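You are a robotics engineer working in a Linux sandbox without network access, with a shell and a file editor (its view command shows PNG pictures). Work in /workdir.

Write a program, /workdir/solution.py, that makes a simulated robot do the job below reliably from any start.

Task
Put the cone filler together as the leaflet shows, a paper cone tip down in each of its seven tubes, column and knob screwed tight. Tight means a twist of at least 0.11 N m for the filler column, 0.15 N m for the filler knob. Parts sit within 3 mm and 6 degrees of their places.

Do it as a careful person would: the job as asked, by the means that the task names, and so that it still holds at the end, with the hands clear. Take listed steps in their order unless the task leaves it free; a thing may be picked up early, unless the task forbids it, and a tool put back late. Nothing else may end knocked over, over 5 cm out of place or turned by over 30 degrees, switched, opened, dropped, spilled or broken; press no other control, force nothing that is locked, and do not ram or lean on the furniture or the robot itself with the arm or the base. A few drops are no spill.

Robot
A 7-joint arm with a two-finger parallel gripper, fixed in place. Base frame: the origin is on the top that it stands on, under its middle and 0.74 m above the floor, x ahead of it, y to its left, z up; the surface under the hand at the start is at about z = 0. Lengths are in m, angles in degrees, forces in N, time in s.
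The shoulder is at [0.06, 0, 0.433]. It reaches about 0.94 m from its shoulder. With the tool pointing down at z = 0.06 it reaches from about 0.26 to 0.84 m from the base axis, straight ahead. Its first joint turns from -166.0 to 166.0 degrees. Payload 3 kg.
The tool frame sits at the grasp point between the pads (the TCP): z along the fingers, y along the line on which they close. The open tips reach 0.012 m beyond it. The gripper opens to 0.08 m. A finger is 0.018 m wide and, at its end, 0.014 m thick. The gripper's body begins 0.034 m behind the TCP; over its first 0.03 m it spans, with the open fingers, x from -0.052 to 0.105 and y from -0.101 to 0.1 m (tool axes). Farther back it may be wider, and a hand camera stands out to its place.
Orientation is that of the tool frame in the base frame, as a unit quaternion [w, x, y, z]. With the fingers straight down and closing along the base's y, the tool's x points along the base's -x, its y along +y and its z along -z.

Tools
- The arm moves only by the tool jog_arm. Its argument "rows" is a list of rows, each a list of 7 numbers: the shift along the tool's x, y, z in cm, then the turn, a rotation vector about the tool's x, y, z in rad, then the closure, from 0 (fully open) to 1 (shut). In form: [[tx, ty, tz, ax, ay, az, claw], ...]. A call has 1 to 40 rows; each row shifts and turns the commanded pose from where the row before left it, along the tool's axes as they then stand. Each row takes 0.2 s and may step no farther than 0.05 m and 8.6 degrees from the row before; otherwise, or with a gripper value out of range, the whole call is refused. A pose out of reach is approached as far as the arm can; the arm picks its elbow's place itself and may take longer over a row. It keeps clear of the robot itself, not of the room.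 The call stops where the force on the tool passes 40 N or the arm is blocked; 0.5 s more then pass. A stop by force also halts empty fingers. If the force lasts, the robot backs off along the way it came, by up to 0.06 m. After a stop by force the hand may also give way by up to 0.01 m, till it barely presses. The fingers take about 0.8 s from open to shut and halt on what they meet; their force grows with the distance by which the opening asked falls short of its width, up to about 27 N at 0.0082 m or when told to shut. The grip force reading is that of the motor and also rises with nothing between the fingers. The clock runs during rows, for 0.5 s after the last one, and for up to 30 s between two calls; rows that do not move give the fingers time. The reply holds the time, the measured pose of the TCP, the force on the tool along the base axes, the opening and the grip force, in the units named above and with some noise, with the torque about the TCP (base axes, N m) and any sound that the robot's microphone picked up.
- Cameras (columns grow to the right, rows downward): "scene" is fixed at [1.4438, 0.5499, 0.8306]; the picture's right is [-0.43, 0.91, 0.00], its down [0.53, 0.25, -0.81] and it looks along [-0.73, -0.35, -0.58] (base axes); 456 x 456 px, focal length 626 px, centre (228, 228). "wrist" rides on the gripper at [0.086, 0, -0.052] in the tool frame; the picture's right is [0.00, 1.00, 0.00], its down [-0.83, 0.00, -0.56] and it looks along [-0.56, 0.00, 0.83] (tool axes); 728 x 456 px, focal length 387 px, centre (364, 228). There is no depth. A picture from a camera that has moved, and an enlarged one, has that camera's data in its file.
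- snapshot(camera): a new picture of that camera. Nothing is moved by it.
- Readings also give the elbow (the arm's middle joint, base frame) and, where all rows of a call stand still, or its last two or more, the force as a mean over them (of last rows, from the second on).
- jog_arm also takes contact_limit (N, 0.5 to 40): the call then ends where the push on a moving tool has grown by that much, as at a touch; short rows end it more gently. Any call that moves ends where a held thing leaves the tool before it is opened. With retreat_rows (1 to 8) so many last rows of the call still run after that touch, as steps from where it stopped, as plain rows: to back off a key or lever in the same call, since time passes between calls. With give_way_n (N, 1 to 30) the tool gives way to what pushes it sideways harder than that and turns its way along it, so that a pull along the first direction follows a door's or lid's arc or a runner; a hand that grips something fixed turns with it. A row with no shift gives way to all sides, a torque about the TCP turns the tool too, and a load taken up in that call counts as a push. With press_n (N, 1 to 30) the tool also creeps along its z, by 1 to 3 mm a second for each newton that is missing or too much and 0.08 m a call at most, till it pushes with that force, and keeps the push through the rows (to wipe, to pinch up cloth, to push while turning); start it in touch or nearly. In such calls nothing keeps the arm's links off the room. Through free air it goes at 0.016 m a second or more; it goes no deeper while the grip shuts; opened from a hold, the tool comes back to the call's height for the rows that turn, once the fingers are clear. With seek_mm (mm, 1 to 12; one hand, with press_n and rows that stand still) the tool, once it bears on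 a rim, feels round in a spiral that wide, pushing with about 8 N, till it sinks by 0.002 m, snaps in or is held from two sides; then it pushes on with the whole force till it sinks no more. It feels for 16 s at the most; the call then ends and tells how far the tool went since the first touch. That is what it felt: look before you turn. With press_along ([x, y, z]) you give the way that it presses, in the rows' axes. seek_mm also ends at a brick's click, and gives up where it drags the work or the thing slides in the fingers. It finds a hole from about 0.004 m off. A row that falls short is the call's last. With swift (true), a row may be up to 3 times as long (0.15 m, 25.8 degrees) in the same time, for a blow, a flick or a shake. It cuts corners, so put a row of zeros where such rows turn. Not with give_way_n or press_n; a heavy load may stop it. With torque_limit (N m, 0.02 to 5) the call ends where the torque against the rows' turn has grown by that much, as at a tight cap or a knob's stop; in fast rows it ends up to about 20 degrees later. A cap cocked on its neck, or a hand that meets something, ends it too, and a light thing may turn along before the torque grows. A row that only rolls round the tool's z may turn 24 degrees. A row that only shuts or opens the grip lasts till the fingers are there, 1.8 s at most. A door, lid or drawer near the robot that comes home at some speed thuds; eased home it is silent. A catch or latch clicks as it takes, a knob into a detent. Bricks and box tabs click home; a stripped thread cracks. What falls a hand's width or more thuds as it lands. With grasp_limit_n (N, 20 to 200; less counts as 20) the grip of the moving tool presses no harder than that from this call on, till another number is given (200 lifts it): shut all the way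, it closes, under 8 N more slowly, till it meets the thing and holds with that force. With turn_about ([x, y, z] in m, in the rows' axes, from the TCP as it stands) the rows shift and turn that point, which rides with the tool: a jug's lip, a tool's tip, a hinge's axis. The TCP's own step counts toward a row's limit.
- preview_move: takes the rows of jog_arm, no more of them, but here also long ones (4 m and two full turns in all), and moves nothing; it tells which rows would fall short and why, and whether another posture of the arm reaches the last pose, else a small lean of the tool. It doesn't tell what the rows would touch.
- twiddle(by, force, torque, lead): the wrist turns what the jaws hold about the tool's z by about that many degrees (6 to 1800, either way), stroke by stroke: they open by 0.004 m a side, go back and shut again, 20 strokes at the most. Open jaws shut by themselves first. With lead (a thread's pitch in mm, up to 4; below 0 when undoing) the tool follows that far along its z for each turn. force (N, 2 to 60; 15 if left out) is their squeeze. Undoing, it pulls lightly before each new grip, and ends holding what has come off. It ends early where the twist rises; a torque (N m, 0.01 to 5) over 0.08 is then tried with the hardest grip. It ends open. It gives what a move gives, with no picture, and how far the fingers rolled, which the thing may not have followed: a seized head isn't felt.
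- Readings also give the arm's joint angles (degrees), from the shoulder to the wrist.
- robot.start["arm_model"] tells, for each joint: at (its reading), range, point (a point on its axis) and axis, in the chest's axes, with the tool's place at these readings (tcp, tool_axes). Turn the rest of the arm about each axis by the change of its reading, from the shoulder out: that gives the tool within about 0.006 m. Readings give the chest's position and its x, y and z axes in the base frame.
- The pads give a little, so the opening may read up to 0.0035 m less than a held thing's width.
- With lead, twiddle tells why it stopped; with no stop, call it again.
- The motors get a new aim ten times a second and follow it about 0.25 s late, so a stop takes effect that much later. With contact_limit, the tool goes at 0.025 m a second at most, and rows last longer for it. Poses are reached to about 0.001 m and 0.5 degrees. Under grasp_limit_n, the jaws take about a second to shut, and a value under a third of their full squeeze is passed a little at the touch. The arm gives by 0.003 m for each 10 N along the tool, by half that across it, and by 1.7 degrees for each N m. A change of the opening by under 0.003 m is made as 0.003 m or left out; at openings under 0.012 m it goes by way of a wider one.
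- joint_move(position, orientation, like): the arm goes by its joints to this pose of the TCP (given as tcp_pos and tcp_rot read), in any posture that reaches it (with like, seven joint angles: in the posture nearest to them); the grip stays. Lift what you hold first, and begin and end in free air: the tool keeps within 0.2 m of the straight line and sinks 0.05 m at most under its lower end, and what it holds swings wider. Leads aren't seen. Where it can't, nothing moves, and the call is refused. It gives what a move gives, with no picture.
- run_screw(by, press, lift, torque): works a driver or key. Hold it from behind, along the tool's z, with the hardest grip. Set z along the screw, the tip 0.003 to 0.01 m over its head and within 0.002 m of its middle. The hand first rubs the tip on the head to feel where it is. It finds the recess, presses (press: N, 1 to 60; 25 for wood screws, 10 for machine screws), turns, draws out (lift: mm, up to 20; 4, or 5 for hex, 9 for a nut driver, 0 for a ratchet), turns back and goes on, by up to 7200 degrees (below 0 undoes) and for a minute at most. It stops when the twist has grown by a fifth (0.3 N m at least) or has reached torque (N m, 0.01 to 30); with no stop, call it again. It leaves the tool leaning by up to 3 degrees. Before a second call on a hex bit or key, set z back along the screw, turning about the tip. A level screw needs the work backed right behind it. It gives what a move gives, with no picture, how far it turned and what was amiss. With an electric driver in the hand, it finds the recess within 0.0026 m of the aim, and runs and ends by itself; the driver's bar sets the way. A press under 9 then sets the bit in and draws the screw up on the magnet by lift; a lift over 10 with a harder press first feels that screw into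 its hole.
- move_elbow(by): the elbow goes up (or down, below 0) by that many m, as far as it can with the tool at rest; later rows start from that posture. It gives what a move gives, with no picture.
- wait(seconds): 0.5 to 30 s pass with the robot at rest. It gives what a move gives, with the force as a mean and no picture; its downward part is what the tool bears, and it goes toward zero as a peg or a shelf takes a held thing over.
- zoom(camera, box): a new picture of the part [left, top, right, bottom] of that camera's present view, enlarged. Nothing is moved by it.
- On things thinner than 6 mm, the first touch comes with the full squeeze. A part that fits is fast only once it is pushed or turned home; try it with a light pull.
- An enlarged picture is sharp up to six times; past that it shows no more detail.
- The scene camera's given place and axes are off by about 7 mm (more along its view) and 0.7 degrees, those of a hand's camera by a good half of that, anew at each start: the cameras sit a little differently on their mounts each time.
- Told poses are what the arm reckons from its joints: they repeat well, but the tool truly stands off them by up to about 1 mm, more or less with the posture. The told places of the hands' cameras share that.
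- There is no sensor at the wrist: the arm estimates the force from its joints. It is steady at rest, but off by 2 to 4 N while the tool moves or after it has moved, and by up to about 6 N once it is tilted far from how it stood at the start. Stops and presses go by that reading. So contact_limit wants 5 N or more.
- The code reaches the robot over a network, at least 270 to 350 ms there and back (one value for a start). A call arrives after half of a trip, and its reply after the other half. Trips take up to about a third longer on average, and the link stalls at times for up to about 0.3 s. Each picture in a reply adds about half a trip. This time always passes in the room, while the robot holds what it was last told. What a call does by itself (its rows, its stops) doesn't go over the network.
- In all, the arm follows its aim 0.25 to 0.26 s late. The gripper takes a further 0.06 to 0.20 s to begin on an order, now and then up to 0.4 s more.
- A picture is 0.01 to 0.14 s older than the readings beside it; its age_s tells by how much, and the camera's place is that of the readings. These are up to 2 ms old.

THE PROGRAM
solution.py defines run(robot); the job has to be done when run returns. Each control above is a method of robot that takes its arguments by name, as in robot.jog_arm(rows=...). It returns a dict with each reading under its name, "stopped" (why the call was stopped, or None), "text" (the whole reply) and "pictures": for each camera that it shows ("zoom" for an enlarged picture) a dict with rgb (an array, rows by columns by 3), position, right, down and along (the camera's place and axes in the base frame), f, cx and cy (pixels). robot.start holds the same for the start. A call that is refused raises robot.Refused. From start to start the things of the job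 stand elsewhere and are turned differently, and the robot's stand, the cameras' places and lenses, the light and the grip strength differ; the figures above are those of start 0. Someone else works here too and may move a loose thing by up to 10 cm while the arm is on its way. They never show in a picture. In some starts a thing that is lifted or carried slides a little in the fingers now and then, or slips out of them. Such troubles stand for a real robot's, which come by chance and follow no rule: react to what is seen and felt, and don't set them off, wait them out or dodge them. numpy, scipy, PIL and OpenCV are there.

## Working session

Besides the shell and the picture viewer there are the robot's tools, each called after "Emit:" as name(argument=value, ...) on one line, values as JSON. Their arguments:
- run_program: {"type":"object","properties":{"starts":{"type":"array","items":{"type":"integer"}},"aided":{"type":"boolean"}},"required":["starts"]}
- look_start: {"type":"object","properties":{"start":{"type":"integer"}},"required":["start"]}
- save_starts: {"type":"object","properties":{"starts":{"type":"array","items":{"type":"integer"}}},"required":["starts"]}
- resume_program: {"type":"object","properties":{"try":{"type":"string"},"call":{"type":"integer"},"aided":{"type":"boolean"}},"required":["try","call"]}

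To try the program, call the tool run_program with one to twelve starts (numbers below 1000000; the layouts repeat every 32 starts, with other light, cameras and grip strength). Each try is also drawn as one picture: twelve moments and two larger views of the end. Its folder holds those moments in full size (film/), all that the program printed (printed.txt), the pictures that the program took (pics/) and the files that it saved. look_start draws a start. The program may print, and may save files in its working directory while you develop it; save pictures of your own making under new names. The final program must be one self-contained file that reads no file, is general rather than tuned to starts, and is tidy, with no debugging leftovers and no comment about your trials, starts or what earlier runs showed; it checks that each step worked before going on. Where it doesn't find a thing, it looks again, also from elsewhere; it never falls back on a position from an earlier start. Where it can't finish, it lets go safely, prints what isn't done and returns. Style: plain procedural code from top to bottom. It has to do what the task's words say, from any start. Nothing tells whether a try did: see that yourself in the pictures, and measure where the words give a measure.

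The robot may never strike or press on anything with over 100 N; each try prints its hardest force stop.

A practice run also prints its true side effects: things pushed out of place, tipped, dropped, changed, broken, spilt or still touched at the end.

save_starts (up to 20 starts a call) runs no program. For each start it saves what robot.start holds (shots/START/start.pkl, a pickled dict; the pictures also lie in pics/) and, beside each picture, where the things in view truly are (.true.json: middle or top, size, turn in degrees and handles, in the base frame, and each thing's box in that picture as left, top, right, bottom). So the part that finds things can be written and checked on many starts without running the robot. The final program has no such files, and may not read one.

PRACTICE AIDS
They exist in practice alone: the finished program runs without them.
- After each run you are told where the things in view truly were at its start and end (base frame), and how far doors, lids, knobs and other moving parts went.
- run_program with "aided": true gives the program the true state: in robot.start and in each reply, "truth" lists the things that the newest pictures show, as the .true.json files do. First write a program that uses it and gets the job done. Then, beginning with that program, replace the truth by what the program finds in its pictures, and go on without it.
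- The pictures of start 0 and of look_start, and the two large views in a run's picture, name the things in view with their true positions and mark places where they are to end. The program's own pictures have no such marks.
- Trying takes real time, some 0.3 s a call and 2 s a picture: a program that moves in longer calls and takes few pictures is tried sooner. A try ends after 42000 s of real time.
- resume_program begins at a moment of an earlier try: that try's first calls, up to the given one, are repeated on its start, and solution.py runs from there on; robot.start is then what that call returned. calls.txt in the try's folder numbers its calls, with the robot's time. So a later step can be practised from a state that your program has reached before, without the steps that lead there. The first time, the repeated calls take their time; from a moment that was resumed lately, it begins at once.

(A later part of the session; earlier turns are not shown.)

```bash
cd /workdir; cat src/60_survey.py src/70_work.py
```

```text
# ---------------------------------------------------------------- finding things

# For each part: the colour that gives it away, at which height and over which radius, the share
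# of that patch which must show it, and the height at which the part's foot starts out.
LOOKS = {'base': ('yellow', 0.022, 0.07, 0.5, 0.0), 'disc': ('black', 0.004, 0.06, 0.35, 0.0),
         'dish': ('green', 0.015, 0.06, 0.5, 0.0), 'knob': ('black', 0.02, 0.012, 0.5, 0.0),
         'column': ('yellow', 0.015, 0.028, 0.3, 0.01), 'tube': ('yellow', 0.022, 0.02, 0.2, 0.006),
         'cone': ('yellow', 0.022, 0.02, 0.2, 0.006)}
ON_BARE_TABLE, ON_A_RACK = ('table', 0.0, 0.02, 0.3, 0.0), ('yellow', 0.026, 0.02, 0.2, 0.026)


def remount(view, mount):
    eye, axes = camera_pose(*view['tool'], mount)
    return {**view, 'eye': eye, 'axes': axes}


def solve_mount(views, base):
    """The hand camera's true seat, from views of the base taken all round the tool's axis."""
    def misses(numbers):
        mount = numbers[:6] * spread
        seen = [remount(view, mount) for view, _ in sights]
        return np.concatenate([(view['eye'] + view['axes'] @ local - [*numbers[6:], 0]) / local[2] * [500, 500, 300]
                               for view, (_, local) in zip(seen, sights)] + [numbers[:6]])

    spread, mount = np.array([0.003] * 3 + [0.006] * 3), np.zeros(6)
    for reach in (0.02, 0.004):
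        sights = []
        for view in (remount(view, mount) for view in views):
            score, place, _ = locate([view], OUTLINE['base'], base, reach, 0.005)
            if score > 0.55:
                sights.append((view, (place - view['eye']) @ view['axes']))
        if len(sights) < 6:
            return None
        fit = least_squares(misses, [0] * 6 + [*base[:2]], loss='soft_l1', f_scale=2)
        mount, base = fit.x[:6] * spread, np.array([*fit.x[6:], 0])
        if abs(fit.fun).max() > 12:
            return None
    return mount, base


def colour_mask(view, colour):
    """Where the picture shows the table, yellow (as the base and wood are), green or black."""
    r, g, b = np.moveaxis(cv2.GaussianBlur(view['rgb'], (0, 0), 1).astype(np.float32) + 4, -1, 0)
    light = np.percentile(view['rgb'].max(2), 70)
    table = (r > 1.12 * g) & (r - g > 1.15 * (g - b)) & (r > 0.25 * light)
    masks = {'table': table, 'green': g > 1.15 * r,
             'yellow': (b < 0.68 * g) & (g > 0.58 * r) & (g < 1.05 * r) & ~table,
             'black': (np.maximum(np.maximum(r, g), b) < 0.5 * light) & (r < 1.25 * g)}
    return masks[colour].astype(np.float32)


def colour_share(views, colour, cells):
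    """For each cell, the share of the views in which it shows this colour."""
    total, count = 0, 1e-6
    for view in views:
        pixels = project(view, cells)
        seen = inside(view, pixels)
        total, count = total + sample(colour_mask(view, colour), pixels) * seen, count + seen
    return total / count


def round_patch(radius, step):
    patch = (gap(grid(0, radius, step), 0) <= radius).astype(np.float32)
    return patch / patch.sum()


def spot(views, kind, middle, reach, count=1, looks=None):
    """The likeliest places of such parts, upright, about a middle: a list of score, place, frame."""
    colour, height, radius, least, foot = looks or LOOKS[kind]
    outline, cells = OUTLINE[kind], grid(flat(middle), reach, 0.004)
    share = cv2.filter2D(colour_share(views, colour, cells + UP * height), -1, round_patch(radius, 0.004))
    if foot:
        share *= cv2.filter2D(colour_share(views, 'table', cells), -1, round_patch(0.016, 0.004)) < 0.35
    places = (cells[share > least][:, None] + grid(UP * foot, 0.0013, 0.0013).reshape(-1, 3)).reshape(-1, 3)
    coarse = [shrink(view, middle, 0.001) for view in views]
    scores, found = match(coarse, outline[~outline[:, 6:].any(1)][::2], places), []
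    while len(found) < count + 3 and len(places):
        best = places[scores.argmax()]
        found.append(search(coarse, outline, grid(best, 0.002, 0.0007)))
        apart = gap(places, best) > 0.022
        places, scores = places[apart], scores[apart]
    if kind == 'cone':
        found = [entry for entry in found if search(views, OUTLINE['tube'], grid(entry[1], 0.003, 0.001))[0] < entry[0] - 0.1]
    return sorted(found, key=lambda entry: -entry[0])


def lying_pose(kind, middle, heading, slope):
    """Place and frame of a part that lies on the table with its top toward a heading."""
    heights, radii = np.array(PROFILE[kind])
    frame = spin(heading) @ tip(90 - slope)
    return flat(middle - frame[:, 2] * heights[-1] / 2) - UP * (radii * frame[2, 0] + heights * frame[2, 2]).min(), frame


def middle_of(part):
    return part['place'] + part['frame'][:, 2] * BULK[part['kind']][-1][1] / 2


def hidden_patch(kind, heading, slope, ray, step):
    """What a lying part hides of the level plane at half its height, seen along a ray, on a grid about its middle."""
    heights, radii = PROFILE[kind]
    size, (place, frame) = round(0.08 / step), lying_pose(kind, np.zeros(3), heading, slope)
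    rings = [place - UP * max(radii) + circle(z, r, 24)[:, :3] @ frame.T for z, r in zip(heights, radii)]
    patch = np.zeros((8 * size + 4, 8 * size + 4), np.uint8)
    for points in map(np.vstack, zip(rings, rings[1:])):
        pixels = (points - np.outer(points[:, 2] / ray[2], ray))[:, 1::-1] / step * 4 + 4 * size + 2
        cv2.fillConvexPoly(patch, cv2.convexHull(pixels.astype(np.int32)), 255)
    return cv2.resize(patch, None, fx=0.25, fy=0.25, interpolation=cv2.INTER_AREA) / 255


def spot_lying(views, kind, middle, reach, step, headings, count=1):
    """Where such parts lie, by their shape with bare table on both sides: a list of score, place, frame.

    The foot of a tube or a cone is its darker end.
    """
    cells = grid(flat(middle) + UP * max(PROFILE[kind][1]), reach + 0.08, step)
    bare = colour_share(views, 'table', cells).astype(np.float32)
    merit, angles = np.full(bare.shape, -1.0), np.zeros((*bare.shape, 2))
    for heading, slope in itertools.product(headings, REST_SLOPES[kind]):
        on = np.mean([hidden_patch(kind, heading, slope, view['eye'] - middle, step) for view in views], 0)
        beside = cv2.dilate(on, (round_patch(0.004, step) > 0).astype(np.uint8)) - on
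        sides = [beside * (grid(0, 0.08, step) @ spin(heading)[:, 1] * side > 0) for side in (-1, 1)]
        left, right = (cv2.filter2D(bare, -1, side / side.sum() - on / on.sum()) for side in sides)
        score = (np.minimum(left, right) + (left + right) / 2) / 2
        angles[score > merit], merit = (heading, slope), np.maximum(merit, score)
    merit[gap(cells, middle) > reach], found = -1, []
    for _ in range(count):
        k = np.unravel_index(merit.argmax(), merit.shape)
        poses = [lying_pose(kind, cells[k], *(angles[k] + [flip, 0])) for flip in ((0,) if kind in SCREWED else (0, 180))]
        feet = [flat(place + np.outer([0.004, 0.006, 0.008], frame[:, 2])) + UP * 1.8 * PROFILE[kind][1][0] for place, frame in poses]
        shades = [sum(sample(view['smooth'], project(view, foot)[None]).sum() for view in views) for foot in feet]
        found.append((merit[k], *poses[np.argmin(shades)]))
        merit[gap(cells, cells[k]) < 0.035] = -1
    return found


def pin_down(views, part, reach):
    """Finds a part within reach of where it was: score, place, frame."""
    if part['frame'][2, 2] < -0.5:
        score, place, _ = locate(views, KNOB_ON_ITS_HEAD, flat(part['place']), reach, 2e-5)
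        return score, *lying_pose('knob', place, bearing(place - SHOULDER), -89)
    if is_lying(part):
        headings = bearing(part['frame'][:, 2]) + (np.arange(-10, 10.1, 0.5) if part['kind'] in SLIM else np.arange(0, 360, 5))
        return spot_lying(views, part['kind'], middle_of(part), reach, 0.0007, headings)[0]
    return locate(views, OUTLINE[part['kind']], part['place'], reach, 2e-5)


def depth_behind(mask):
    """For each cell of a square grid, over how many cells the mask covers the line to it from the grid's middle."""
    middle = (len(mask) - 1) / 2
    offsets = np.indices(mask.shape) - middle
    hits = [ndimage.map_coordinates(mask, middle + offsets * share, order=0) for share in np.linspace(0, 1, 100)]
    return np.mean(hits, 0) * np.hypot(*offsets)


def map_table(views, middle, parts):
    """Points on whatever else covers the table, and the roomiest bare spots near the filler.

    Wood is as high as the racks. All else is taken to rise like the leaflet, from the edge that faces the filler.
    """
    cells, square = grid(flat(middle), 0.6, 0.01), np.ones((3, 3))
    bare = ndimage.binary_opening(colour_share(views, 'table', cells) > 0.1, square)
    if not bare.any():
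        raise Trouble('the table was not made out')
    corners = cv2.convexHull(np.argwhere(bare)[:, ::-1].astype(np.int32))
    covered = (cv2.fillConvexPoly(np.zeros(bare.shape, np.uint8), corners, 1) > 0) & ~bare
    covered &= ((cells < STAND[0]) | (cells > STAND[1])).any(2)
    room = ndimage.distance_transform_edt(bare) * 0.01
    for place, radius, _ in (cylinder for part in parts if part['state'] != 'held' for cylinder in footprint(part) + holder(part)):
        covered &= gap(cells, place) > radius + 0.015
        room = np.minimum(room, gap(cells, place) - radius)
    covered, wood = ndimage.binary_opening(covered, square), colour_share(views, 'yellow', cells + UP * HOLDER[1]) > 0.6
    depth = depth_behind(ndimage.binary_opening(covered & ~wood, square)) * 0.01
    heights = covered * np.where(wood, HOLDER[1], np.clip(2 * depth, HOLDER[1], 0.28))
    merit = np.minimum(room, 0.09) - np.maximum(abs(gap(cells, SHOULDER) - 0.5) - 0.14, 0) - gap(cells, middle) / 20
    merit[(gap(cells, middle) > 0.22) | (depth > 0.03)], spots = -1, []
    for _ in range(6):
        spots.append(cells[np.unravel_index(merit.argmax(), merit.shape)])
        merit[gap(cells, spots[-1]) < 0.04] = -1
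    return (cells + heights[..., None] * UP)[covered], spots


# ---------------------------------------------------------------- looking the table over
# A part is 'loose' where it was laid out, a 'stray' anywhere else, 'held', or 'set' in the filler.

STEPS = [('column', None), ('disc', None), *(('tube', k) for k in range(7)), *(('cone', k) for k in range(7)),
         ('dish', None), ('knob', None)]
COUNT = {'disc': 1, 'dish': 1, 'tube': 7, 'cone': 7, 'knob': 1, 'column': 1}
# Height of each part's foot in the finished filler, and of the mouth that it has to find.
SEAT = {'base': 0.0, 'column': BASE_TOP, 'disc': 0.062, 'tube': 0.01, 'cone': 0.0145, 'dish': 0.116, 'knob': 0.142}
MOUTH = {'column': 0.034, 'disc': 0.152, 'tube': 0.066, 'cone': 0.115, 'dish': 0.152, 'knob': 0.152}
# The least score of a part from afar, from close by, and in the filler.
LIKELY = {'disc': 0.6, 'dish': 0.55, 'tube': 0.42, 'cone': 0.42, 'knob': 0.7, 'column': 0.35}
SURE = {'disc': 0.5, 'dish': 0.5, 'tube': 0.45, 'cone': 0.55, 'knob': 0.7, 'column': 0.45}
IN_PLACE = {'disc': 0.6, 'dish': 0.55, 'tube': 0.5, 'cone': 0.77, 'knob': 0.6, 'column': 0.42}


def least_score(part):
    return (0.38 if part['kind'] in SLIM else 0.6) if is_lying(part) else SURE[part['kind']]


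def parts_of(job, kind, state):
    return [part for part in job['parts'] if part['kind'] == kind and part['state'] == state]


def missing(job, kind):
    return COUNT[kind] - sum(part['kind'] == kind for part in job['parts'])


def part_in(job, kind, hole=None):
    return next((part for part in parts_of(job, kind, 'set') if part['hole'] == hole), None)


def is_set(job, kind, hole=None):
    return part_in(job, kind, hole) is not None


def seat_of(job, kind, hole):
    base = job['base']
    return base['place'] + UP * SEAT[kind] + (0 if hole is None else base['frame'] @ HOLES[hole])


def lifted(outline, height):
    return outline + np.r_[0, 0, height, np.zeros(6)]


def overviews(job, middle):
    """Views from high above that cover the table about a middle; other ones after each setback."""
    out, swing, views = unit(flat(middle - SHOULDER)), (0, 25, -25)[job['setbacks'] % 3], []
    for ahead, aside, heading, lean in ((0.2, 0.08, 0, 15), (0.02, -0.08, 0, 28), (0.02, 0.1, 180, 34), (-0.12, -0.05, 180, 18)):
        target = flat(middle) + ahead * out + aside * np.cross(UP, out)
        if any(travel(job, facing(target, bearing(out) + heading + angle, lean, 0.58), 0.33) for angle in (swing, 0)):
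            views.append(past_held(job, look(job)))
    if not views:
        raise Trouble('the table could not be looked over')
    return views


def closer_views(job, target, distance, enlarge=1.0, count=2):
    """Views of a target from well apart, as far as the arm can take them."""
    points, radial, views, taken = obstacles(job), bearing(target - SHOULDER), [], []
    stances = [facing(target, radial + heading, lean, distance) for heading in range(-180, 180, 20) for lean in (10, 20, 35)]
    costs = [crowding(s, 0.08, around(points, s[:3])) + s[4] / 6 for s in stances]
    for stance in (stances[k] for k in np.argsort(costs) if costs[k] < 25):
        if len(views) < count and all(abs(wrap(stance[3] - other)) > 50 for other in taken) and travel(job, stance):
            views.append(past_held(job, look(job, target, enlarge)))
            taken.append(stance[3])
    return views


def calibrate(job, base):
    """Circles over the base to learn how the hand camera sits; returns the views."""
    views, radial = [], bearing(base - SHOULDER)
    for height, enlarge, headings in ((0.125, 1.0, (180, 90, 0, -90)), (0.23, 1.7, (-90, 0, 90, 180))):
        for heading in headings:
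            if travel(job, np.array([*base[:2], height, radial + heading, 0]), height if views else 0.28):
                views.append(look(job, base + UP * BASE_TOP, enlarge))
    solved = solve_mount(views, base)
    if solved is None:
        raise Trouble('the hand camera could not be calibrated')
    job['mount'] = solved[0]
    return [remount(view, job['mount']) for view in views]


def find_base(job, views):
    """Finds the bare base and calibrates the hand camera on it; returns the close views."""
    found = sorted((entry for view in views for entry in spot([view], 'base', SHOULDER, 0.75)), key=lambda entry: -entry[0])
    if not found or found[0][0] < 0.5:
        raise Trouble('the base was not found')
    close = calibrate(job, found[0][1])
    _, place, frame = locate(close, OUTLINE['base'], found[0][1], 0.025)
    job['base'] = {'kind': 'base', 'place': place, 'frame': frame, 'state': 'set', 'hole': None}
    job['parts'] = [job['base']]
    return close


def follow_filler(job, views, guess):
    """Finds the filler near a guess and, if it has moved, moves its parts along."""
    base = job['base']
    outlines = [OUTLINE['base']] + [lifted(OUTLINE['disc'], SEAT['disc'])] * is_set(job, 'disc')
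    if is_set(job, 'dish'):
        outlines = [OUTLINE['base'][:40], lifted(OUTLINE['dish'], SEAT['dish'])]
    elif len(parts_of(job, 'tube', 'set')) > 3:
        outlines = [outline[:40] for outline in outlines] + [holes(MOUTH['cone'], 0.0097, 12)]
    score, place, frame = locate(views, np.vstack(outlines), guess, 0.012)
    angle = wrap(bearing(frame[:, 0]) - bearing(base['frame'][:, 0]), PITCH)
    log('filler', round(score, 2), mm(place - base['place']), round(angle, 1))
    if score < 0.25:
        raise Trouble('the filler was not found')
    if gap(place, base['place']) > 0.0015 or abs(angle) > 1.5:
        base.update(place=flat(place) + UP * base['place'][2], frame=spin(angle) @ base['frame'])
        for part in (part for part in job['parts'] if part['state'] == 'set'):
            part['place'] = seat_of(job, part['kind'], part['hole'])


def review_filler(job, guess):
    """Looks what is in the filler: the tubes and cones until they are covered, and the part that is due."""
    views = closer_views(job, flat(guess) + UP * 0.08, 0.3, 1.5, 3)
    if len(views) < 2:
        raise Trouble('the filler could not be looked at')
    follow_filler(job, views, guess)
    if not job['covered']:
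        job['parts'] = [part for part in job['parts'] if part['state'] != 'set' or part['hole'] is None]
    for k, (kind, hole) in enumerate(STEPS):
        due = (is_set(job, 'tube', hole) if kind == 'cone' else is_set(job, 'disc') if kind == 'tube'
               else all(is_set(job, *step) for step in STEPS[:k]))
        if due and not is_set(job, kind, hole) and missing(job, kind):
            seat, coarse = seat_of(job, kind, hole), [shrink(view, guess + UP * 0.12, 0.0005) for view in views]
            if kind == 'cone':
                seat = flat(part_in(job, 'tube', hole)['place']) + UP * seat[2]
            places = np.array([grid(seat + UP * height, 0.0035, 0.0005) for height in np.arange(-0.012, 0.045, 0.001)])
            score, place, frame = search(coarse, OUTLINE[kind][:28 if kind == 'cone' else None], places)
            log('review', kind, hole, round(score, 2), mm(place - seat))
            if score > IN_PLACE[kind] and place[2] > seat[2] - 0.005:
                seated = place[2] < seat[2] + 0.005 or kind in SCREWED
                job['parts'].append({'kind': kind, 'place': place, 'frame': frame, 'hole': hole,
                                     'state': 'set' if seated else 'stray'})


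def is_apart(job, place, margin):
    return all(gap(place, middle) > radius + margin for part in job['parts'] if part['state'] != 'held'
               for middle, radius, _ in footprint(part))


def is_walled_off(job, place):
    """Whether a place lies on or behind something tall, as seen from the filler."""
    tall = job['fixed'][job['fixed'][:, 2] > 0.11]
    return gap(np.linspace(job['base']['place'], place, 30)[:, None], tall).min() < 0.02


def note_loose(job, views, kind, middle, reach, least):
    """Lists anew those parts of a kind that stand about loose."""
    job['parts'] = [part for part in job['parts'] if part['kind'] != kind or part['state'] != 'loose']
    count = missing(job, kind)
    if count:
        found = spot(views, kind, middle, reach, count + (10 if kind == 'cone' else 3))
        found = [entry for entry in found if is_apart(job, entry[1], 0.02)]
        log(kind, [round(float(e[0]), 2) for e in found], [mm(e[1]) for e in found[:count]])
        job['parts'] += [{'kind': kind, 'place': place, 'frame': frame, 'state': 'loose'}
                         for score, place, frame in found[:count] if score > least]


def check_stray(job, guess):
    """Lists a part that a closer look finds near a guess. From afar, a knob looks much the same whichever way up it is."""
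    close = closer_views(job, middle_of(guess), 0.28, 1.3)
    poses = [(guess['place'], guess['frame'])]
    if guess['kind'] == 'knob':
        poses = [lying_pose('knob', middle_of(guess), 0, slope) for slope in (90, -90, 0)]
    for place, frame in poses if close else []:
        part = {'kind': guess['kind'], 'place': place, 'frame': frame, 'state': 'stray'}
        score, part['place'], part['frame'] = pin_down(close, part, 0.02)
        log('stray', part['kind'], round(float(score), 2), mm(middle_of(part)), is_lying(part) and round(bearing(part['frame'][:, 2])))
        if score > least_score(part) and is_apart(job, middle_of(part), 0):
            job['parts'].append(part)
            return


def note_strays(job, views, kind):
    """Looks for small parts that lie on the bare table, or stand on it or on a rack."""
    middle = job['base']['place']
    found = [entry for looks in (ON_BARE_TABLE, ON_A_RACK) for entry in spot(views, kind, middle, 0.5, 10, looks)
             if is_apart(job, entry[1], 0.003)]
    found += spot_lying(views, kind, middle, 0.5, 0.002, np.arange(0, 360, 4 if kind in SLIM else 30), 5)
    found = [entry for entry in found if not is_walled_off(job, entry[1])]
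    for score, place, frame in sorted(found, key=lambda entry: -entry[0])[:5]:
        guess = {'kind': kind, 'place': place, 'frame': frame}
        known = any(gap(middle_of(guess), middle_of(other)) < 0.008 + 0.02 * is_lying(guess)
                    for other in job['parts'] if other['state'] == 'stray')
        if missing(job, kind) and score > 0.33 and not known:
            check_stray(job, guess)


def rack_of(job, kind):
    """A list with the middle of those parts of a kind that stand together, if any do."""
    places = np.array([part['place'] for part in parts_of(job, kind, 'loose')])
    return [places[gap(places, places[0]) < 0.14].mean(0)] if len(places) else []


def take_stock(job, views, more):
    """Lists the parts on the table and the clutter, with a closer look at the racks."""
    def chart():
        clutter, job['spots'] = map_table([*views, *more], job['base']['place'], job['parts'])
        job['fixed'] = np.vstack([clutter, robot_stand()])

    for kind in COUNT:
        note_loose(job, views, kind, job['base']['place'], 0.5, LIKELY[kind])
    chart()
    for kind, known in job['racks'].items():
        for rack in known + rack_of(job, kind) if missing(job, kind) or rack_of(job, kind) else []:
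            close = closer_views(job, rack + UP * 0.07, 0.33)
            if close:
                note_loose(job, close, kind, rack, 0.2, LIKELY[kind] + 0.1)
            if rack_of(job, kind):
                job['racks'][kind] = rack_of(job, kind)
                break
    for knob in parts_of(job, 'knob', 'loose') if job['setbacks'] else []:
        forget(job, knob)
        check_stray(job, knob)
    for kind in PROFILE:
        if missing(job, kind):
            note_strays(job, views, kind)
    chart()


def survey(job):
    """Finds the filler, what is in it, and all else."""
    picture = job['robot'].snapshot(camera='scene')['pictures']['scene']
    scene = make_view(picture, np.array(picture['position'], float), told_axes(picture))
    if job['base']:
        views, close = overviews(job, job['base']['place']), []
        coarse = [shrink(view, job['base']['place'], 0.002) for view in views]
        job['parts'] = [part for part in job['parts'] if part['state'] in ('set', 'held')]
        review_filler(job, search(coarse, OUTLINE['base'][:40], grid(job['base']['place'], 0.14, 0.002))[1])
    else:
        found = spot([scene], 'base', SHOULDER, 0.75)
        views = overviews(job, found[0][1] if found else job['place'])
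        close = find_base(job, views)
        views = [remount(view, job['mount']) for view in views]
    take_stock(job, views, [*close, scene])
```

```bash
cd /workdir; cat src/75_pick.py src/80_place.py
```

```text
# ---------------------------------------------------------------- picking up

# Height of the grip over the part's foot, the part's width there, and the opening on the way in.
GRIP = {'column': (0.0975, 0.014, 0.03), 'disc': (0.0185, 0.03, 0.045), 'tube': (0.1, 0.019, 0.028),
        'cone': (0.092, 0.0115, 0.022), 'dish': (0.0245, 0.03, 0.045), 'knob': (0.02, 0.031, 0.044)}
# Height of the part's foot when it is let go on the filler, and the opening that lets it go.
RELEASE = {'column': (0.028, 0.024), 'disc': (0.103, 0.04), 'tube': (0.016, 0.024),
           'cone': (0.045, 0.02), 'dish': (0.117, 0.04), 'knob': (0.15, 0.044)}
LEANS = (0, 7, 14, 21, 28, 35, -7, -14)
ENLARGE = {'disc': 1.0, 'dish': 1.0, 'column': 1.4, 'tube': 1.5, 'cone': 1.5, 'knob': 1.7}


def raised(stance, height):
    return stance + [0, 0, height, 0, 0]


def ranked_stances(points, place, opening, lean, headings=None, favourite=0):
    """Stances with the tool at a place, and their costs: the roomiest and easiest first."""
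    radial, points = bearing(place - SHOULDER), around(points, place)
    headings = radial + np.arange(-180, 180, 12) if headings is None else headings
    stances = [np.array([*place, heading, lean]) for heading in headings]
    costs = [crowding(s, opening, points) + abs(wrap(s[3] - radial - favourite)) / (30 if favourite else 180) for s in stances]
    return [(costs[k], stances[k]) for k in np.argsort(costs) if costs[k] < np.inf]


def seat_stances(job, part, seat, place, lean, headings=None):
    """Stances in which to let a part go at its seat. The column is in the way of those beside it only."""
    kind = part['kind']
    points = obstacles(job, [part] + ([] if kind in ('tube', 'cone') else parts_of(job, 'column', 'set')))
    return ranked_stances(points, place, RELEASE[kind][1], lean, headings, 100 if kind in SCREWED else 0)


def grip_stances(job, part, seat):
    """Ways to take a part, with a lean that also suits its seat on the filler: the best first."""
    kind, options = part['kind'], []
    height, _, opening = GRIP[kind]
    points = obstacles(job, [part])
    for lean in LEANS + ((42, 49) if kind in ('tube', 'cone') else ()):
        ends = seat_stances(job, part, seat, flat(seat) + UP * (RELEASE[kind][0] + height), lean)
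        lift = 0 if kind in SLIM else 0.007 * np.sin(np.radians(abs(lean)))
        slant = max(lean / 12, -lean / 3) * (1 if kind in ('tube', 'cone') else 3)
        options += [(cost + ends[0][0] + slant + min(least_strain(raised(stance, 0.07)), 50), stance)
                    for cost, stance in ranked_stances(points, part['place'] + UP * (height + lift), opening, lean)[:5] if ends]
    options.sort(key=lambda option: option[0])
    log('grips', [(round(float(c), 1), s[3:].round().tolist()) for c, s in options[:3]])
    return [stance for _, stance in options]


def moved_with(stance, before, after):
    """A stance at a part, once that is elsewhere. It turns along with a lying part."""
    angle = wrap(bearing(after['frame'][:, 2]) - bearing(before['frame'][:, 2])) if is_lying(before) else 0
    return np.array([*(after['place'] + spin(angle) @ (stance[:3] - before['place'])), stance[3] + angle, stance[4]])


def sight(job, part, reach, earlier=()):
    """Looks for a part close to where it was, with the help of earlier views; returns the view.

    A lying knob shows the hand nothing but its round top, which says less than the views that found it.
    """
    kind = part['kind']
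    if kind == 'knob' and is_lying(part):
        return None
    view = look(job) if is_lying(part) else look(job, part['place'] + UP * (GRIP[kind][0] * 0.8), ENLARGE[kind])
    score, place, frame = pin_down([view], part, reach)
    if earlier and not is_lying(part) and gap(place, part['place']) < 0.003:
        _, place, frame = refine([view, *earlier], OUTLINE[kind], place, frame, 2e-5)
    log('sight', kind, round(float(score), 2), mm(place - part['place']), mm(place))
    if score < least_score(part) - (0.15 if earlier else 0) or gap(place, part['place']) > 0.04:
        raise Trouble(f'the {kind} is not where it was')
    part['place'], part['frame'] = place, frame
    return view


def shut_on(job, kind):
    """Closes the jaws on a part: on paper as lightly as they can, else with all their force."""
    width = set_jaws(job, 0, grasp_limit_n=20 if kind == 'cone' else 200)
    if not max(-0.006, -GRIP[kind][1] / 2) < width - GRIP[kind][1] < 0.003:
        set_jaws(job, GRIP[kind][2])
        raise Trouble(f'the jaws missed the {kind}')


def pick_up(job, part, stances):
    """Takes a part in the first of these stances that the arm gets to; returns that stance."""
    kind, before = part['kind'], dict(part)
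    set_jaws(job, GRIP[kind][2])
    planned = next((stance for stance in stances[:6] if travel(job, raised(stance, 0.07))), None)
    if planned is None:
        raise Trouble(f'the {kind} is out of reach')
    view = sight(job, part, 0.015)
    stance = raised(moved_with(planned, before, part), BULK[kind][-1][1] + 0.024 - GRIP[kind][0])
    move(job, stance[:3], tool_axes(stance))
    sight(job, part, 0.003, [view])
    stance = moved_with(planned, before, part)
    if not any(move(job, stance[:3], tool_axes(stance), step=0.004, contact_limit=8) for _ in range(2)):
        raise Trouble(f'the hand met something on its way down to the {kind}')
    shut_on(job, kind)
    job['fixed'] = np.vstack([job['fixed'], *(pillar(*cylinder) for cylinder in holder(part))])
    part.update(state='held', knocked=is_lying(part), offset=job['axes'].T @ (part['place'] - job['place']) * [1, 0, 1],
                turn=job['axes'].T @ part['frame'])
    job['held'] = part
    move(job, job['aim'][0] + UP * 0.035, step=0.01)
    return stance


def hand_view(view, kind):
    """A view given in the tool's frame, where a held part stands still. Slim parts show in front of the fingers."""
    place, axes = view['tool']
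    fingers = [] if kind in SLIM else [(cloud - place) @ axes for cloud in view['blind']]
    return make_view(view, (view['eye'] - place) @ axes, axes.T @ view['axes'], fingers)


def lean_in_hand(frame):
    """The hand's lean at which a part with this frame in the hand is upright."""
    return np.degrees(np.arctan2(frame[0, 2], -frame[2, 2]))


def likeliest_hold(views, held):
    """Tries how the held part may have slid or pivoted; returns the offset and turn that suit the views best.

    A part that slid looks much like one that pivoted, which it seldom does unless it met something.
    """
    coarse, whole = [shrink(view, np.zeros(3), 0.0005) for view in views], HELD_OUTLINE[held['kind']]
    outline = whole[~whole[:, 6:].any(1)]
    best = (match(coarse, outline, held['offset'], held['turn'])[0] + 0.1, held['offset'], held['turn'])
    hangs = held['kind'] in ('tube', 'cone') and not held['knocked']
    sideways = [0.0] if hangs else np.arange(-0.008, 0.0081, 0.001)
    aside, along = (a.ravel() for a in np.meshgrid(sideways, np.arange(-0.02, 0.04, 0.0005)))
    for pitch in [0.0] if hangs else np.arange(-24, 24.1, 0.75):
        frame = tip(pitch) @ held['turn']
        offsets = tip(pitch) @ held['offset'] + np.outer(aside, np.cross([0, 1, 0], frame[:, 2])) - np.outer(along, frame[:, 2])
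        doubt = abs(aside) * 10 + abs(pitch) * 0.003 + (0 if held['knocked'] else 0.12 * (abs(pitch) > 1) + 0.06 * (along < -0.002))
        scores = match(coarse, outline, offsets, frame) - doubt
        if scores.max() > best[0] and lean_in_hand(frame) < 52:
            best = (scores.max(), offsets[scores.argmax()], frame)
    return search(coarse, whole, *best[1:])[1:]


def fit_hold(views, kind, offset, frame):
    """Fits a near guess of the held part's offset and turn to the views: score, offset, turn."""
    def pose(v):
        return v[:3] + turn(v[3:6]) @ offset, turn(v[3:6]) @ frame @ spin(v[6])

    spread = [0.0003, 0.0003, 0.0005] + ([0.002] * 3 if kind == 'knob' else [0.005, 0.008, 0.005]) + [3]
    numbers, _ = fit_edges(lambda v: [(view, HELD_OUTLINE[kind], *pose(v)) for view in views], np.zeros(7), spread)
    return match([shrink(view, np.zeros(3), 0.0005) for view in views], HELD_OUTLINE[kind], *pose(numbers))[0], *pose(numbers)


def check_hold(job):
    """Looks how the part lies in the fingers, twice if it seems to have moved; returns the view past it."""
    held, view = job['held'], look(job)
    views = [hand_view(view, held['kind'])]
    offset, frame = likeliest_hold(views, held)
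    if np.linalg.norm(offset - held['offset']) > 0.0025:
        rise(job, 0.04)
        view = look(job)
        views.append(hand_view(view, held['kind']))
        offset, frame = likeliest_hold(views, held)
    score, offset, frame = fit_hold(views, held['kind'], offset, frame)
    log('held', held['kind'], len(views), 'score %.2f' % score, 'moved', mm(offset - held['offset']), 'turned', np.degrees(Rotation.from_matrix(frame @ held['turn'].T).as_rotvec()).round(1), 'offset', mm(offset), 'SLID' * int(np.linalg.norm(offset - held['offset']) > 0.0025))
    held.update(offset=offset, turn=frame, knocked=False)
    return past_held(job, view)


# ---------------------------------------------------------------- putting in

# The twist that the screws are given, and the least that they then have to stand.
TWIST = {'column': (0.16, 0.125), 'knob': (0.22, 0.17)}
LEAD = 0.00125


def holding(job, foot, heading):
    """The tool's pose that has the held part upright with its foot at a place."""
    axes = tool_axes([0, 0, 0, heading, lean_in_hand(job['held']['turn'])])
    axes = turn(np.cross(axes @ job['held']['turn'][:, 2], UP)) @ axes
    return foot - axes @ job['held']['offset'], axes


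def lined_up(job, frame):
    """The headings at which the held part's holes lie over those of a frame."""
    axes = holding(job, np.zeros(3), 0)[1]
    return bearing(frame[:, 0]) - bearing(axes @ job['held']['turn'][:, 0]) + np.arange(7) * PITCH


def carry(job, seat, height, frame=None):
    """Brings the held part upright to a height over a seat; returns the hand's heading."""
    part = job['held']
    place = flat(seat) + UP * holding(job, UP * RELEASE[part['kind']][0], 0)[0][2]
    options = seat_stances(job, part, seat, place, lean_in_hand(job['held']['turn']), None if frame is None else lined_up(job, frame))
    log('ends', [(round(float(c), 1), s[3:].round().tolist()) for c, s in options[:3]])
    for _, stance in options[:4]:
        if travel(job, stance_of(*holding(job, flat(seat) + UP * height, stance[3]))):
            return stance[3]
    raise Trouble(f"the {part['kind']} could not be brought to the filler")


def steer(job, foot, heading, step=0.003):
    """Takes the held part's foot to a place, aiming off by as much as the arm lags sideways."""
    lag = flat(held_pose(job, job['aim'])[0] - held_pose(job)[0])
    return move(job, *holding(job, foot + lag, heading), step=step, contact_limit=6)


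def lower(job, foot, heading, step=0.003):
    """Lowers the held part until its foot is at a place or it meets something twice; tells whether it got there."""
    if not steer(job, foot, heading, step):
        rise(job, 0.002)
        steer(job, foot, heading, step)
    log('lowered', mm(held_pose(job)[0] - foot))
    return held_pose(job)[0][2] < foot[2] + 0.002


def feel_in(job):
    """Feels round with the held part for the hole under it."""
    take_readings(job, job['robot'].jog_arm(rows=[[0] * 6 + [job['claw']]] * 3, press_n=7, seek_mm=4,
                                            press_along=(job['axes'].T @ -UP).tolist()))


def sink(job, foot, heading, step=0.003):
    """Lowers the held part into a hole, and feels for it if it meets the rim; tells whether it went in."""
    arrived = lower(job, foot, heading, step)
    if arrived or job['held']['kind'] == 'cone':
        return arrived
    feel_in(job)
    reached = held_pose(job)[0]
    log('FELT', mm(reached - foot))
    return reached[2] < foot[2] + 0.002 or lower(job, flat(reached) + UP * foot[2], heading, step)


def find_mouth(job, view, kind, seat):
    """Where this view puts the way in to a seat, and the seat itself."""
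    base = job['base']
    if kind in ('disc', 'dish'):
        outline = np.vstack([OUTLINE['base'][:40], lifted(OUTLINE['disc'][:40], SEAT['disc'])][:1 + (kind == 'dish')])
        shown = inside(view, trace(view, outline, base['place'][None], LEVEL)[0]).mean()
        score = search([shrink(view, seat, 0.001)], outline, grid(base['place'], 0.002, 0.0005))[0] * 0.6 / np.clip(shown, 0.01, 0.6)
        log('filler seen', round(shown, 2), round(score, 2))
        if shown > 0.1 and score < 0.3:
            raise Trouble('the filler is not where it was')
        return flat(seat), flat(seat)
    mark = {'column': 'base', 'tube': 'disc', 'cone': 'tube', 'knob': 'dish'}[kind]
    guess = flat(seat if kind == 'cone' else base['place']) + UP * SEAT[mark]
    if lean_in_hand(job['held']['turn']) < -35:
        return flat(seat), flat(seat)
    score, place, frame = locate([view], OUTLINE[mark], guess, 0.005, 0.0007)
    log('mouth', mark, round(score, 2), mm(place - guess), round(wrap(bearing(frame[:, 0]) - bearing(base['frame'][:, 0]), PITCH), 1))
    if score < (0.25 if mark == 'disc' else 0.45):
        raise Trouble('the filler is not where it was')
    seat = flat(seat + place - guess)
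    mouths = flat(place) + HOLES @ frame.T
    return mouths[gap(mouths, seat).argmin()] if kind == 'tube' else seat, seat


def set_on_thread(job, axis, heading):
    """Lowers the held column or knob onto its stud and starts its thread; tells whether it went on.

    The thread pulls the part true with a jerk as it takes, so the hand is centred first.
    """
    kind = job['held']['kind']
    lower(job, axis + UP * SEAT[kind], heading, 0.002)
    if kind == 'knob' or held_pose(job)[0][2] > RELEASE[kind][0] + 0.0025:
        feel_in(job)
    foot = held_pose(job)[0]
    log('FOOT', mm(foot - axis))
    if not -0.005 < foot[2] - RELEASE[kind][0] < 0.0025 or (kind == 'column' and gap(foot, axis) > 0.002):
        return False
    for _ in range(3):
        steer(job, foot if kind == 'knob' else axis + UP * foot[2], heading)
    log('settled', mm(held_pose(job)[0] - axis))
    down = job['axes'].T @ -UP
    rows = [[*(down * 0.004), *(down * 0.07), job['claw']]] * 20
    take_readings(job, job['robot'].jog_arm(rows=np.array(rows).tolist(), turn_about=job['held']['offset'].tolist()))
    return True


def set_in(job, mouth, seat, heading):
    """Lowers the held part through a mouth to where it is let go; tells whether it got there."""
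    kind = job['held']['kind']
    for height in (0.008, 0.003):
        steer(job, mouth + UP * (MOUTH[kind] + height), heading, 0.01)
    if kind in SCREWED:
        return set_on_thread(job, mouth, heading)
    if not sink(job, mouth + UP * (MOUTH[kind] - 0.01), heading):
        return False
    if kind == 'tube':
        lower(job, seat + UP * (BASE_TOP + 0.005), heading, 0.005)
    return sink(job, (seat if kind in SLIM else flat(held_pose(job)[0])) + UP * RELEASE[kind][0], heading, 0.004)


def put_in(job, seat):
    """Brings the held part to its seat and sets it in; returns the hand's heading."""
    part, kind = job['held'], job['held']['kind']
    frame = job['base']['frame'] if kind in ('disc', 'dish') else None
    for _ in range(4):
        offset, heading = part['offset'], carry(job, seat, 0.175, frame)
        for height in {'column': (0.08, 0.047), 'tube': (0.14, 0.08), 'cone': (0.135,)}.get(kind, (0.175,)):
            if height < 0.175 and not lower(job, flat(seat) + UP * height, heading, 0.01):
                part['knocked'] = True
                rise(job, 0.02)
            mouth, seat = find_mouth(job, check_hold(job), kind, seat)
            if np.linalg.norm(part['offset'] - offset) > 0.004:
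                break
        else:
            if frame is not None:
                heading += min(wrap(lined_up(job, frame) - heading), key=abs)
            if set_in(job, mouth, seat, heading):
                return heading
            log('NOT IN')
            part['knocked'] = True
            rise(job, MOUTH[kind] + 0.015 - held_pose(job)[0][2])
    raise Trouble(f'the {kind} would not go in')


def let_go(job, state, opening):
    part = job['held']
    part['place'], part['frame'] = held_pose(job)
    part['state'], job['held'] = state, None
    set_jaws(job, opening)
    return part


def stands_twist(job, twist):
    """Takes hold and turns on; tells whether the twist rose that high."""
    opening = job['reply']['gripper_width']
    set_jaws(job, 0)
    reply = job['robot'].jog_arm(rows=[[0, 0, 0, 0, 0, 0.035, 1]] * 25, torque_limit=twist)
    take_readings(job, reply)
    set_jaws(job, opening)
    return 'torque' in str(reply['stopped']) or 'twist' in str(reply['stopped'])


def unwind(job, place, heading):
    """Turns the open hand back, against the sense of screwing in, and brings it down to a place."""
    now = stance_of(*job['aim'])[3]
    for share in (0.5, 1.0):
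        move(job, place + UP * 0.002, tool_axes([0, 0, 0, now + share * ((heading - now + 60) % 360 - 60), 0]))
    move(job, place, contact_limit=8)


def screw_down(job, part, heading):
    """Turns a part that stands on its thread until it is tight."""
    kind, foot = part['kind'], part['place'].copy()
    wanted, least = TWIST[kind]
    unwind(job, foot + UP * GRIP[kind][0], heading)
    for _ in range(7):
        to_go = (foot[2] - SEAT[kind]) / LEAD * 360
        reply = job['robot'].twiddle(by=float(np.clip(to_go + 200, 450, 900)), force=60, torque=wanted, lead=LEAD * 1000)
        take_readings(job, reply)
        job['claw'] = 1 - reply['gripper_width'] / 0.08
        foot[2] = max(SEAT[kind], foot[2] - reply['fingers rolled'] / 360 * LEAD)
        unwind(job, foot + UP * GRIP[kind][0], heading)
        if (reply['stopped'] or foot[2] == SEAT[kind]) and stands_twist(job, least):
            job['tight'].add(kind)
            return
    raise Trouble(f'the {kind} did not come tight')


def check_seat(job, part, seat):
    """Draws the hand up and looks whether the part sits in its seat."""
    kind = part['kind']
    rise(job, 0.05 if kind in SLIM else 0.07)
    view = look(job, seat + UP * BULK[kind][-1][1] * 0.9, ENLARGE[kind])
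    outline = OUTLINE[kind][:28] if kind == 'cone' else OUTLINE[kind]
    score, place, frame = locate([view], outline, seat, 0.005, 0.0003 if kind == 'cone' else 0.002)
    log('SEATED', kind, round(score, 2), mm(place - seat), round(wrap(bearing(frame[:, 0]) - bearing(job['base']['frame'][:, 0]), PITCH), 1))
    if score < IN_PLACE[kind] - 0.07 or gap(place, seat) > 0.005 or abs(place - seat)[2] > 0.004:
        lose(job, part, 'does not seem to sit right')
    part['place'] = seat
    if kind == 'column':
        score, place, frame = locate([look(job)], OUTLINE['base'], job['base']['place'], 0.005)
        log('base', round(score, 2), mm(place - job['base']['place']), round(wrap(bearing(frame[:, 0]) - bearing(job['base']['frame'][:, 0]), PITCH), 1))
        job['base'].update(place=place, frame=frame)
```

```bash
cd /workdir; cat src/85_stray.py src/90_run.py; cat dev/dbg.py dev/y1.py dev/y2.py
```

```text
# ---------------------------------------------------------------- setting down and taking up again

# How far from its foot a lying part is taken to raise it, and the most that the hand can lean at the knob.
TOP_GRIP = {'column': 0.083, 'tube': 0.094, 'cone': 0.094, 'knob': 0.0185}
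KNOB_LEANS = (-22, 42)


def cheapest(options, limit=200):
    """The stances of a list of costs and stances, the best first, without those that would hit something."""
    log('cheapest', [(round(float(c), 1), s.round(2).tolist()) for c, s in sorted(options, key=lambda option: option[0])[:2]])
    return [stance for cost, stance in sorted(options, key=lambda option: option[0]) if cost < limit]


def set_down(job):
    """Stands the held part on the table: a slim one on a free spot, any other where it was."""
    part, points = job['held'], obstacles(job)
    kind, height = part['kind'], holding(job, np.zeros(3), 0)[0][2]
    options = [option for spot in (job['spots'] if kind in SLIM else [flat(part['place'])])
               for option in ranked_stances(points, spot + UP * height, GRIP[kind][2], lean_in_hand(part['turn']))[:2]]
    for stance in cheapest(options)[:6]:
        if travel(job, stance_of(*holding(job, flat(stance[:3]) + UP * 0.06, stance[3]))):
            check_hold(job)
            for height, step in ((0.008, 0.01), (0.0005, 0.002)):
                steer(job, flat(stance[:3]) + UP * height, stance[3], step)
            let_go(job, 'stray', GRIP[kind][2])
            stand_up(part)
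            rise(job, 0.05)
            return
    raise Trouble(f'no place was found to set the {kind} down')


def stand_up(part):
    """Notes that a part which was let go has settled upright on the table."""
    part.update(place=flat(middle_of(part)), frame=spin(bearing(part['frame'][:, 0])))


def lay_down(job, options):
    """Lets the held part go in the best of these stances."""
    kind = job['held']['kind']
    for stance in cheapest(options)[:6]:
        if travel(job, raised(stance, 0.04)):
            move(job, stance[:3] + UP * 0.0005, step=0.004, contact_limit=8)
            let_go(job, 'stray', GRIP[kind][2] + 0.01)
            rise(job, 0.04)
            return
    raise Trouble(f'no place was found to lay the {kind}')


def grips_across(points, part, alongs, postures):
    """Costs and stances that take a lying part this far from its foot, with the fingers just clear of the table."""
    options, points = [], around(points, part['place'])
    for along, (flip, lean) in itertools.product(alongs, postures):
        height = 0.0015 + 0.012 * np.cos(np.radians(lean)) + 0.009 * abs(np.sin(np.radians(lean)))
        stance = np.array([*(part['place'] + part['frame'][:, 2] * along)[:2], height, bearing(part['frame'][:, 2]) + flip, lean])
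        options.append((crowding(stance, GRIP[part['kind']][2], points) + min(least_strain(raised(stance, 0.07)), 50), stance))
    return options


def grips_to_raise(points, part):
    """Grips near the top of a lying part, leaning so far that the hand can then bring it upright."""
    postures = [(0, 30), (0, 35), (0, 40)] if part['kind'] in SLIM else [(0, KNOB_LEANS[1]), (180, KNOB_LEANS[0])]
    return grips_across(points, part, [TOP_GRIP[part['kind']]], postures)


def lay_elsewhere(job, part):
    """Takes a lying part wherever there is room for it, and lays it where and how it is easier to raise."""
    kind, points, options = part['kind'], obstacles(job, [part]), []
    alongs = [0.055, 0.07, 0.085] if kind in SLIM else [TOP_GRIP[kind]]
    stance = pick_up(job, part, cheapest(grips_across(points, part, alongs, itertools.product((0, 180), (0, 15, 30, -15)))))
    for free, swing in itertools.product(job['spots'], map(spin, range(0, 360, 30))):
        laid = {**part, 'place': free + swing @ (part['place'] - flat(middle_of(part))), 'frame': swing @ part['frame']}
        near = around(points, free)
        end = moved_with(stance, part, laid)
        room = min(gap(near, middle).min(initial=1.0) - radius for middle, radius, _ in footprint(laid))
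        cost = min(cost for cost, _ in grips_to_raise(near, laid)) + crowding(end, 0.04, near) + 50 * np.exp(-room / 0.01)
        options.append((cost, end))
    lay_down(job, options)


def raise_part(job, part):
    """Takes up a lying part. A cone stays in the hand; a tube or the column is stood up, the knob tipped onto its foot."""
    if not cheapest(grips_to_raise(obstacles(job, [part]), part), 30):
        lay_elsewhere(job, part)
    points = obstacles(job, [part])
    stance = pick_up(job, part, cheapest(grips_to_raise(points, part)))
    if part['kind'] == 'knob':
        lean = sum(KNOB_LEANS) - stance[4]
        lay_down(job, [option for spot in job['spots'] for option in ranked_stances(points, spot + UP * 0.023, 0.054, lean)[:2]])
        stand_up(part)
    elif part['kind'] != 'cone':
        set_down(job)


def fetch(job, kind, seat):
    """Gets a part into the hand: strays first, unless the job is stuck."""
    strays, loose = parts_of(job, kind, 'stray'), parts_of(job, kind, 'loose')
    free = (strays or loose) if job['stalled'] < 2 else (loose or strays)
    if not free:
        raise Trouble(f'no {kind} was found')
    part = min(free, key=lambda part: abs(gap(part['place'], SHOULDER) - 0.5))
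    if is_lying(part):
        raise_part(job, part)
    if not job['held']:
        pick_up(job, part, grip_stances(job, part, seat))


# ---------------------------------------------------------------- the job

# Setbacks in a row, with no step gained, after which the job is given up.
PATIENCE = 6


def fit_part(job, kind, hole):
    seat = seat_of(job, kind, hole)
    if job['held'] and job['held']['kind'] != kind:
        set_down(job)
    if not job['held']:
        fetch(job, kind, seat)
    job['tight'].discard(kind)
    heading = put_in(job, seat)
    part = let_go(job, 'set', RELEASE[kind][1])
    part['hole'] = hole
    if kind in SCREWED:
        screw_down(job, part, heading)
    check_seat(job, part, seat)


def retighten(job, part):
    """Goes back to a column or knob that is on its thread but not tight."""
    kind, seat = part['kind'], seat_of(job, part['kind'], None)
    set_jaws(job, RELEASE[kind][1])
    for _, stance in seat_stances(job, part, seat, part['place'] + UP * GRIP[kind][0], 0)[:4]:
        if travel(job, raised(stance, 0.06)):
            screw_down(job, part, stance[3])
            check_seat(job, part, seat)
            return
    raise Trouble(f'the {kind} is out of reach')


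def assemble(job):
    """Does, in order, those steps that are still open. Tubes and cones are looked over before the dish hides them."""
    for k, (kind, hole) in enumerate(STEPS):
        if kind == 'dish' and not job['covered']:
            review_filler(job, job['base']['place'])
            job['covered'] = all(is_set(job, *step) for step in STEPS[:k])
            if not job['covered']:
                raise Trouble('a tube or a cone is missing from the filler')
        if not is_set(job, kind, hole):
            fit_part(job, kind, hole)
        elif kind in SCREWED and kind not in job['tight']:
            retighten(job, part_in(job, kind))


def recover(job):
    """Readies the hand to look round. A part stays in it, unless it is large or was in it at the last setback too."""
    held = job['held']
    if not held:
        set_jaws(job, max(0.024, job['reply']['gripper_width']))
    elif held['kind'] in ('disc', 'dish') or held is job['kept']:
        set_down(job)
    job['kept'] = job['held']


def withdraw(job):
    """Lets go of what is still in the hand, as low as it can, and takes the hand clear."""
    if job['held']:
        with contextlib.suppress(Trouble):
            set_down(job)
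    if job['held']:
        job['held'] = None
        move(job, flat(job['aim'][0]) + UP * 0.02, step=0.01, contact_limit=6)
    set_jaws(job, max(0.03, job['reply']['gripper_width']))
    for stance in way_up(stance_of(*job['aim']), 0.3)[1:]:
        move(job, stance[:3])


def open_steps(job):
    return [kind if hole is None else f'{kind} {hole + 1}' for kind, hole in STEPS
            if not is_set(job, kind, hole) or (kind in SCREWED and kind not in job['tight'])]


def run(robot):
    job = {'robot': robot, 'claw': 0.0, 'mount': np.zeros(6), 'fixed': robot_stand(), 'spots': [], 'barred': [],
           'base': None, 'parts': [], 'racks': {'tube': [], 'cone': []}, 'held': None, 'kept': None, 'tight': set(),
           'covered': False, 'setbacks': 0, 'stalled': 0}
    take_readings(job, robot.start)
    fewest = len(STEPS)
    while open_steps(job) and job['stalled'] < PATIENCE:
        try:
            recover(job)
            survey(job)
            assemble(job)
        except (Trouble, robot.Refused) as trouble:
            print(f'Setback: {trouble}')
            job['setbacks'] += 1
        job['stalled'] = 1 if len(open_steps(job)) < fewest else job['stalled'] + 1
        fewest = min(fewest, len(open_steps(job)))
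    withdraw(job)
    print('Not done: ' + ', '.join(open_steps(job)) if open_steps(job) else 'The cone filler is put together.')


import pickle as _pk, time as _time, base64 as _b64, zlib as _zl
_N = [0]; _CALLS = [0]; _T0 = _time.process_time()
np.set_printoptions(precision=4, suppress=True, linewidth=200)
def log(*a):
    with open('log.txt', 'a') as f: print(*a, file=f)
def keep(view, name, **more):
    d = {k: view[k] for k in ('rgb', 'eye', 'axes', 'f', 'cx', 'cy', 'tool', 'blind') if k in view}
    d.update(more)
    _pk.dump(d, open('%03d_%s.pkl' % (_N[0], name), 'wb')); _N[0] += 1
def mm(v): return np.round(np.asarray(v) * 1000, 1).tolist()
class _Counted:
    def __init__(s, r): s.last = ''; s.truth = None; s._r = r; s.start = r.start; s.Refused = r.Refused
    def __getattr__(s, n):
        f = getattr(s._r, n)
        def g(**k):
            try: r = f(**k)
            except s._r.Refused as e:
                log('  REFUSED', n, str(e)[:150]); raise
            _CALLS[0] += 1; s.last = n
            if r.get('pictures'): s.truth = r.get('truth')
            if n in ('twiddle',) or k.get('seek_mm') or 'ound' in r['text'] or 'heard' in r['text']: log('  TEXT', n, ' | '.join(l for l in r['text'].split('\n') if l.split(':')[0] not in ('clock','tcp_pos','tcp_rot','contact_force','moment','gripper_width','finger_force','joint angles','elbow','chest position','chest axes')))
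            return r
        return g
def mark(job, name):
    d = {k: v for k, v in job.items() if k != 'robot'}
    d['reply'] = {k: v for k, v in d['reply'].items() if k != 'pictures'}
    _pk.dump((d, _CALLS[0], {k: job['robot'].start['pictures']['wrist'][k] for k in ('f', 'cx', 'cy')}), open('mark_%s.pkl' % name, 'wb')); log('MARK', name, _CALLS[0], 'cpu %.0f' % (_time.process_time() - _T0))
def restore(robot):
    job, _CALLS[0], lens = _pk.loads(_zl.decompress(_b64.b64decode(_STATE)))
    job['robot'] = _Counted(robot); job['robot'].start = {'pictures': {'wrist': lens}}
    for k, v in dict(barred=[], stalled=0, spots=[], racks={'tube': [], 'cone': []}, kept=None, covered=False, setbacks=0, tight={p['kind'] for p in job['parts'] if p['state'] == 'set'}).items(): job.setdefault(k, v)
    for p in job['parts']:
        if p['state'] == 'set' and 'hole' not in p:
            p['hole'] = None if p['kind'] not in ('tube', 'cone') else int(np.argmin([gap(p['place'], seat_of(job, 'tube', k)) for k in range(7)]))
    return job
_take = take_readings
def take_readings(job, reply, aim=None):
    r = reply
    try: ok = _take(job, reply, aim)
    except Trouble:
        log('  #%d LOST t%.0f' % (_CALLS[0], r['clock']), mm(job['place']), r['gripper_width'], r['stopped']); raise
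    log('  #%d %s t%.0f' % (_CALLS[0], getattr(job['robot'], 'last', '')[:4], r['clock']), np.round(stance_of(job['place'], job['axes']) * [1000, 1000, 1000, 1, 1], 1).tolist(), 'q', np.round(r['joint angles']).astype(int).tolist(), 'F', r['contact_force'], 'M', r['moment'], 'w', r['gripper_width'], r['finger_force'], '' if ok else 'NOT', r['stopped'] or '')
    return ok
_look = look
def look(job, *a, **k):
    v = _look(job, *a, **k); log('  look', _N[0]); tr = job['robot'].truth; keep(v, 'look', parts=job.get('parts'), mount=job['mount'], truth=tr)
    if tr and job['held']:
        th = tr['things'] if isinstance(tr, dict) else tr
        foot, frame = held_pose(job); mid = foot + frame[:, 2] * BULK[job['held']['kind']][-1][1] / 2
        t = min(th, key=lambda t: np.linalg.norm(np.array(t.get('centre', [9, 9, 9])) - mid))
        d = (np.array(t['centre']) - mid)
        log('  true', t['name'], mm(job['axes'].T @ d), 'tilt', t.get('tilt'), 'OFF' * int(np.linalg.norm(d) > 0.0028))
    return v
_fit, _survey, _recover, _run0 = fit_part, survey, recover, run
def fit_part(job, kind, hole):
    log('STEP', kind, hole)
    try: _fit(job, kind, hole)
    except Trouble as t:
        log('TROUBLE', t); mark(job, 'trouble%d' % _CALLS[0]); raise
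    mark(job, '%s%s' % (kind, '' if hole is None else hole))
def survey(job):
    try: _survey(job)
    except Trouble as t:
        log('TROUBLE', t); raise
    mark(job, 'stock%d' % _CALLS[0] if job['setbacks'] else 'survey')
def go_on(job, first=0):
    for job['setbacks'] in range(first, 8):
        try:
            if job['setbacks']: recover(job); survey(job)
            assemble(job); print('done'); break
        except Trouble as trouble: print('Setback:', trouble)
def guarded(f):
    def g(robot):
        import traceback
        try: f(robot)
        except Exception: log(traceback.format_exc()); print('EXC', traceback.format_exc()[-400:])
    return g
run = guarded(lambda robot: _run0(_Counted(robot)))

_put = put_in
_DROPS = {}
def put_in(job, seat):
    kind = job['held']['kind']
    n = _DROPS[kind] = _DROPS.get(kind, 0) + 1
    if n == DROP_AT.get(kind):
        rng = np.random.default_rng(int(abs(job['base']['place'][0]) * 1e6) + len(kind) + SEED)
        h, share = rng.uniform(0.02, 0.14), rng.uniform(0.05, 0.5)
        if share: h = 0.14
        for s in way_up(stance_of(*job['aim']), job['aim'][0][2] + h)[1:]: move(job, s[:3])
        if share: move(job, job['aim'][0] + flat(seat - job['aim'][0]) * share)
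        log('DROP', kind, round(h, 3), round(share, 2), mm(held_pose(job)[0]))
        part = job['held']; job['held'] = None
        set_jaws(job, 0.03)
        lose(job, part, 'was dropped on purpose')
    return _put(job, seat)
DROP_AT, SEED = {"tube": 2, "cone": 3}, 1
```

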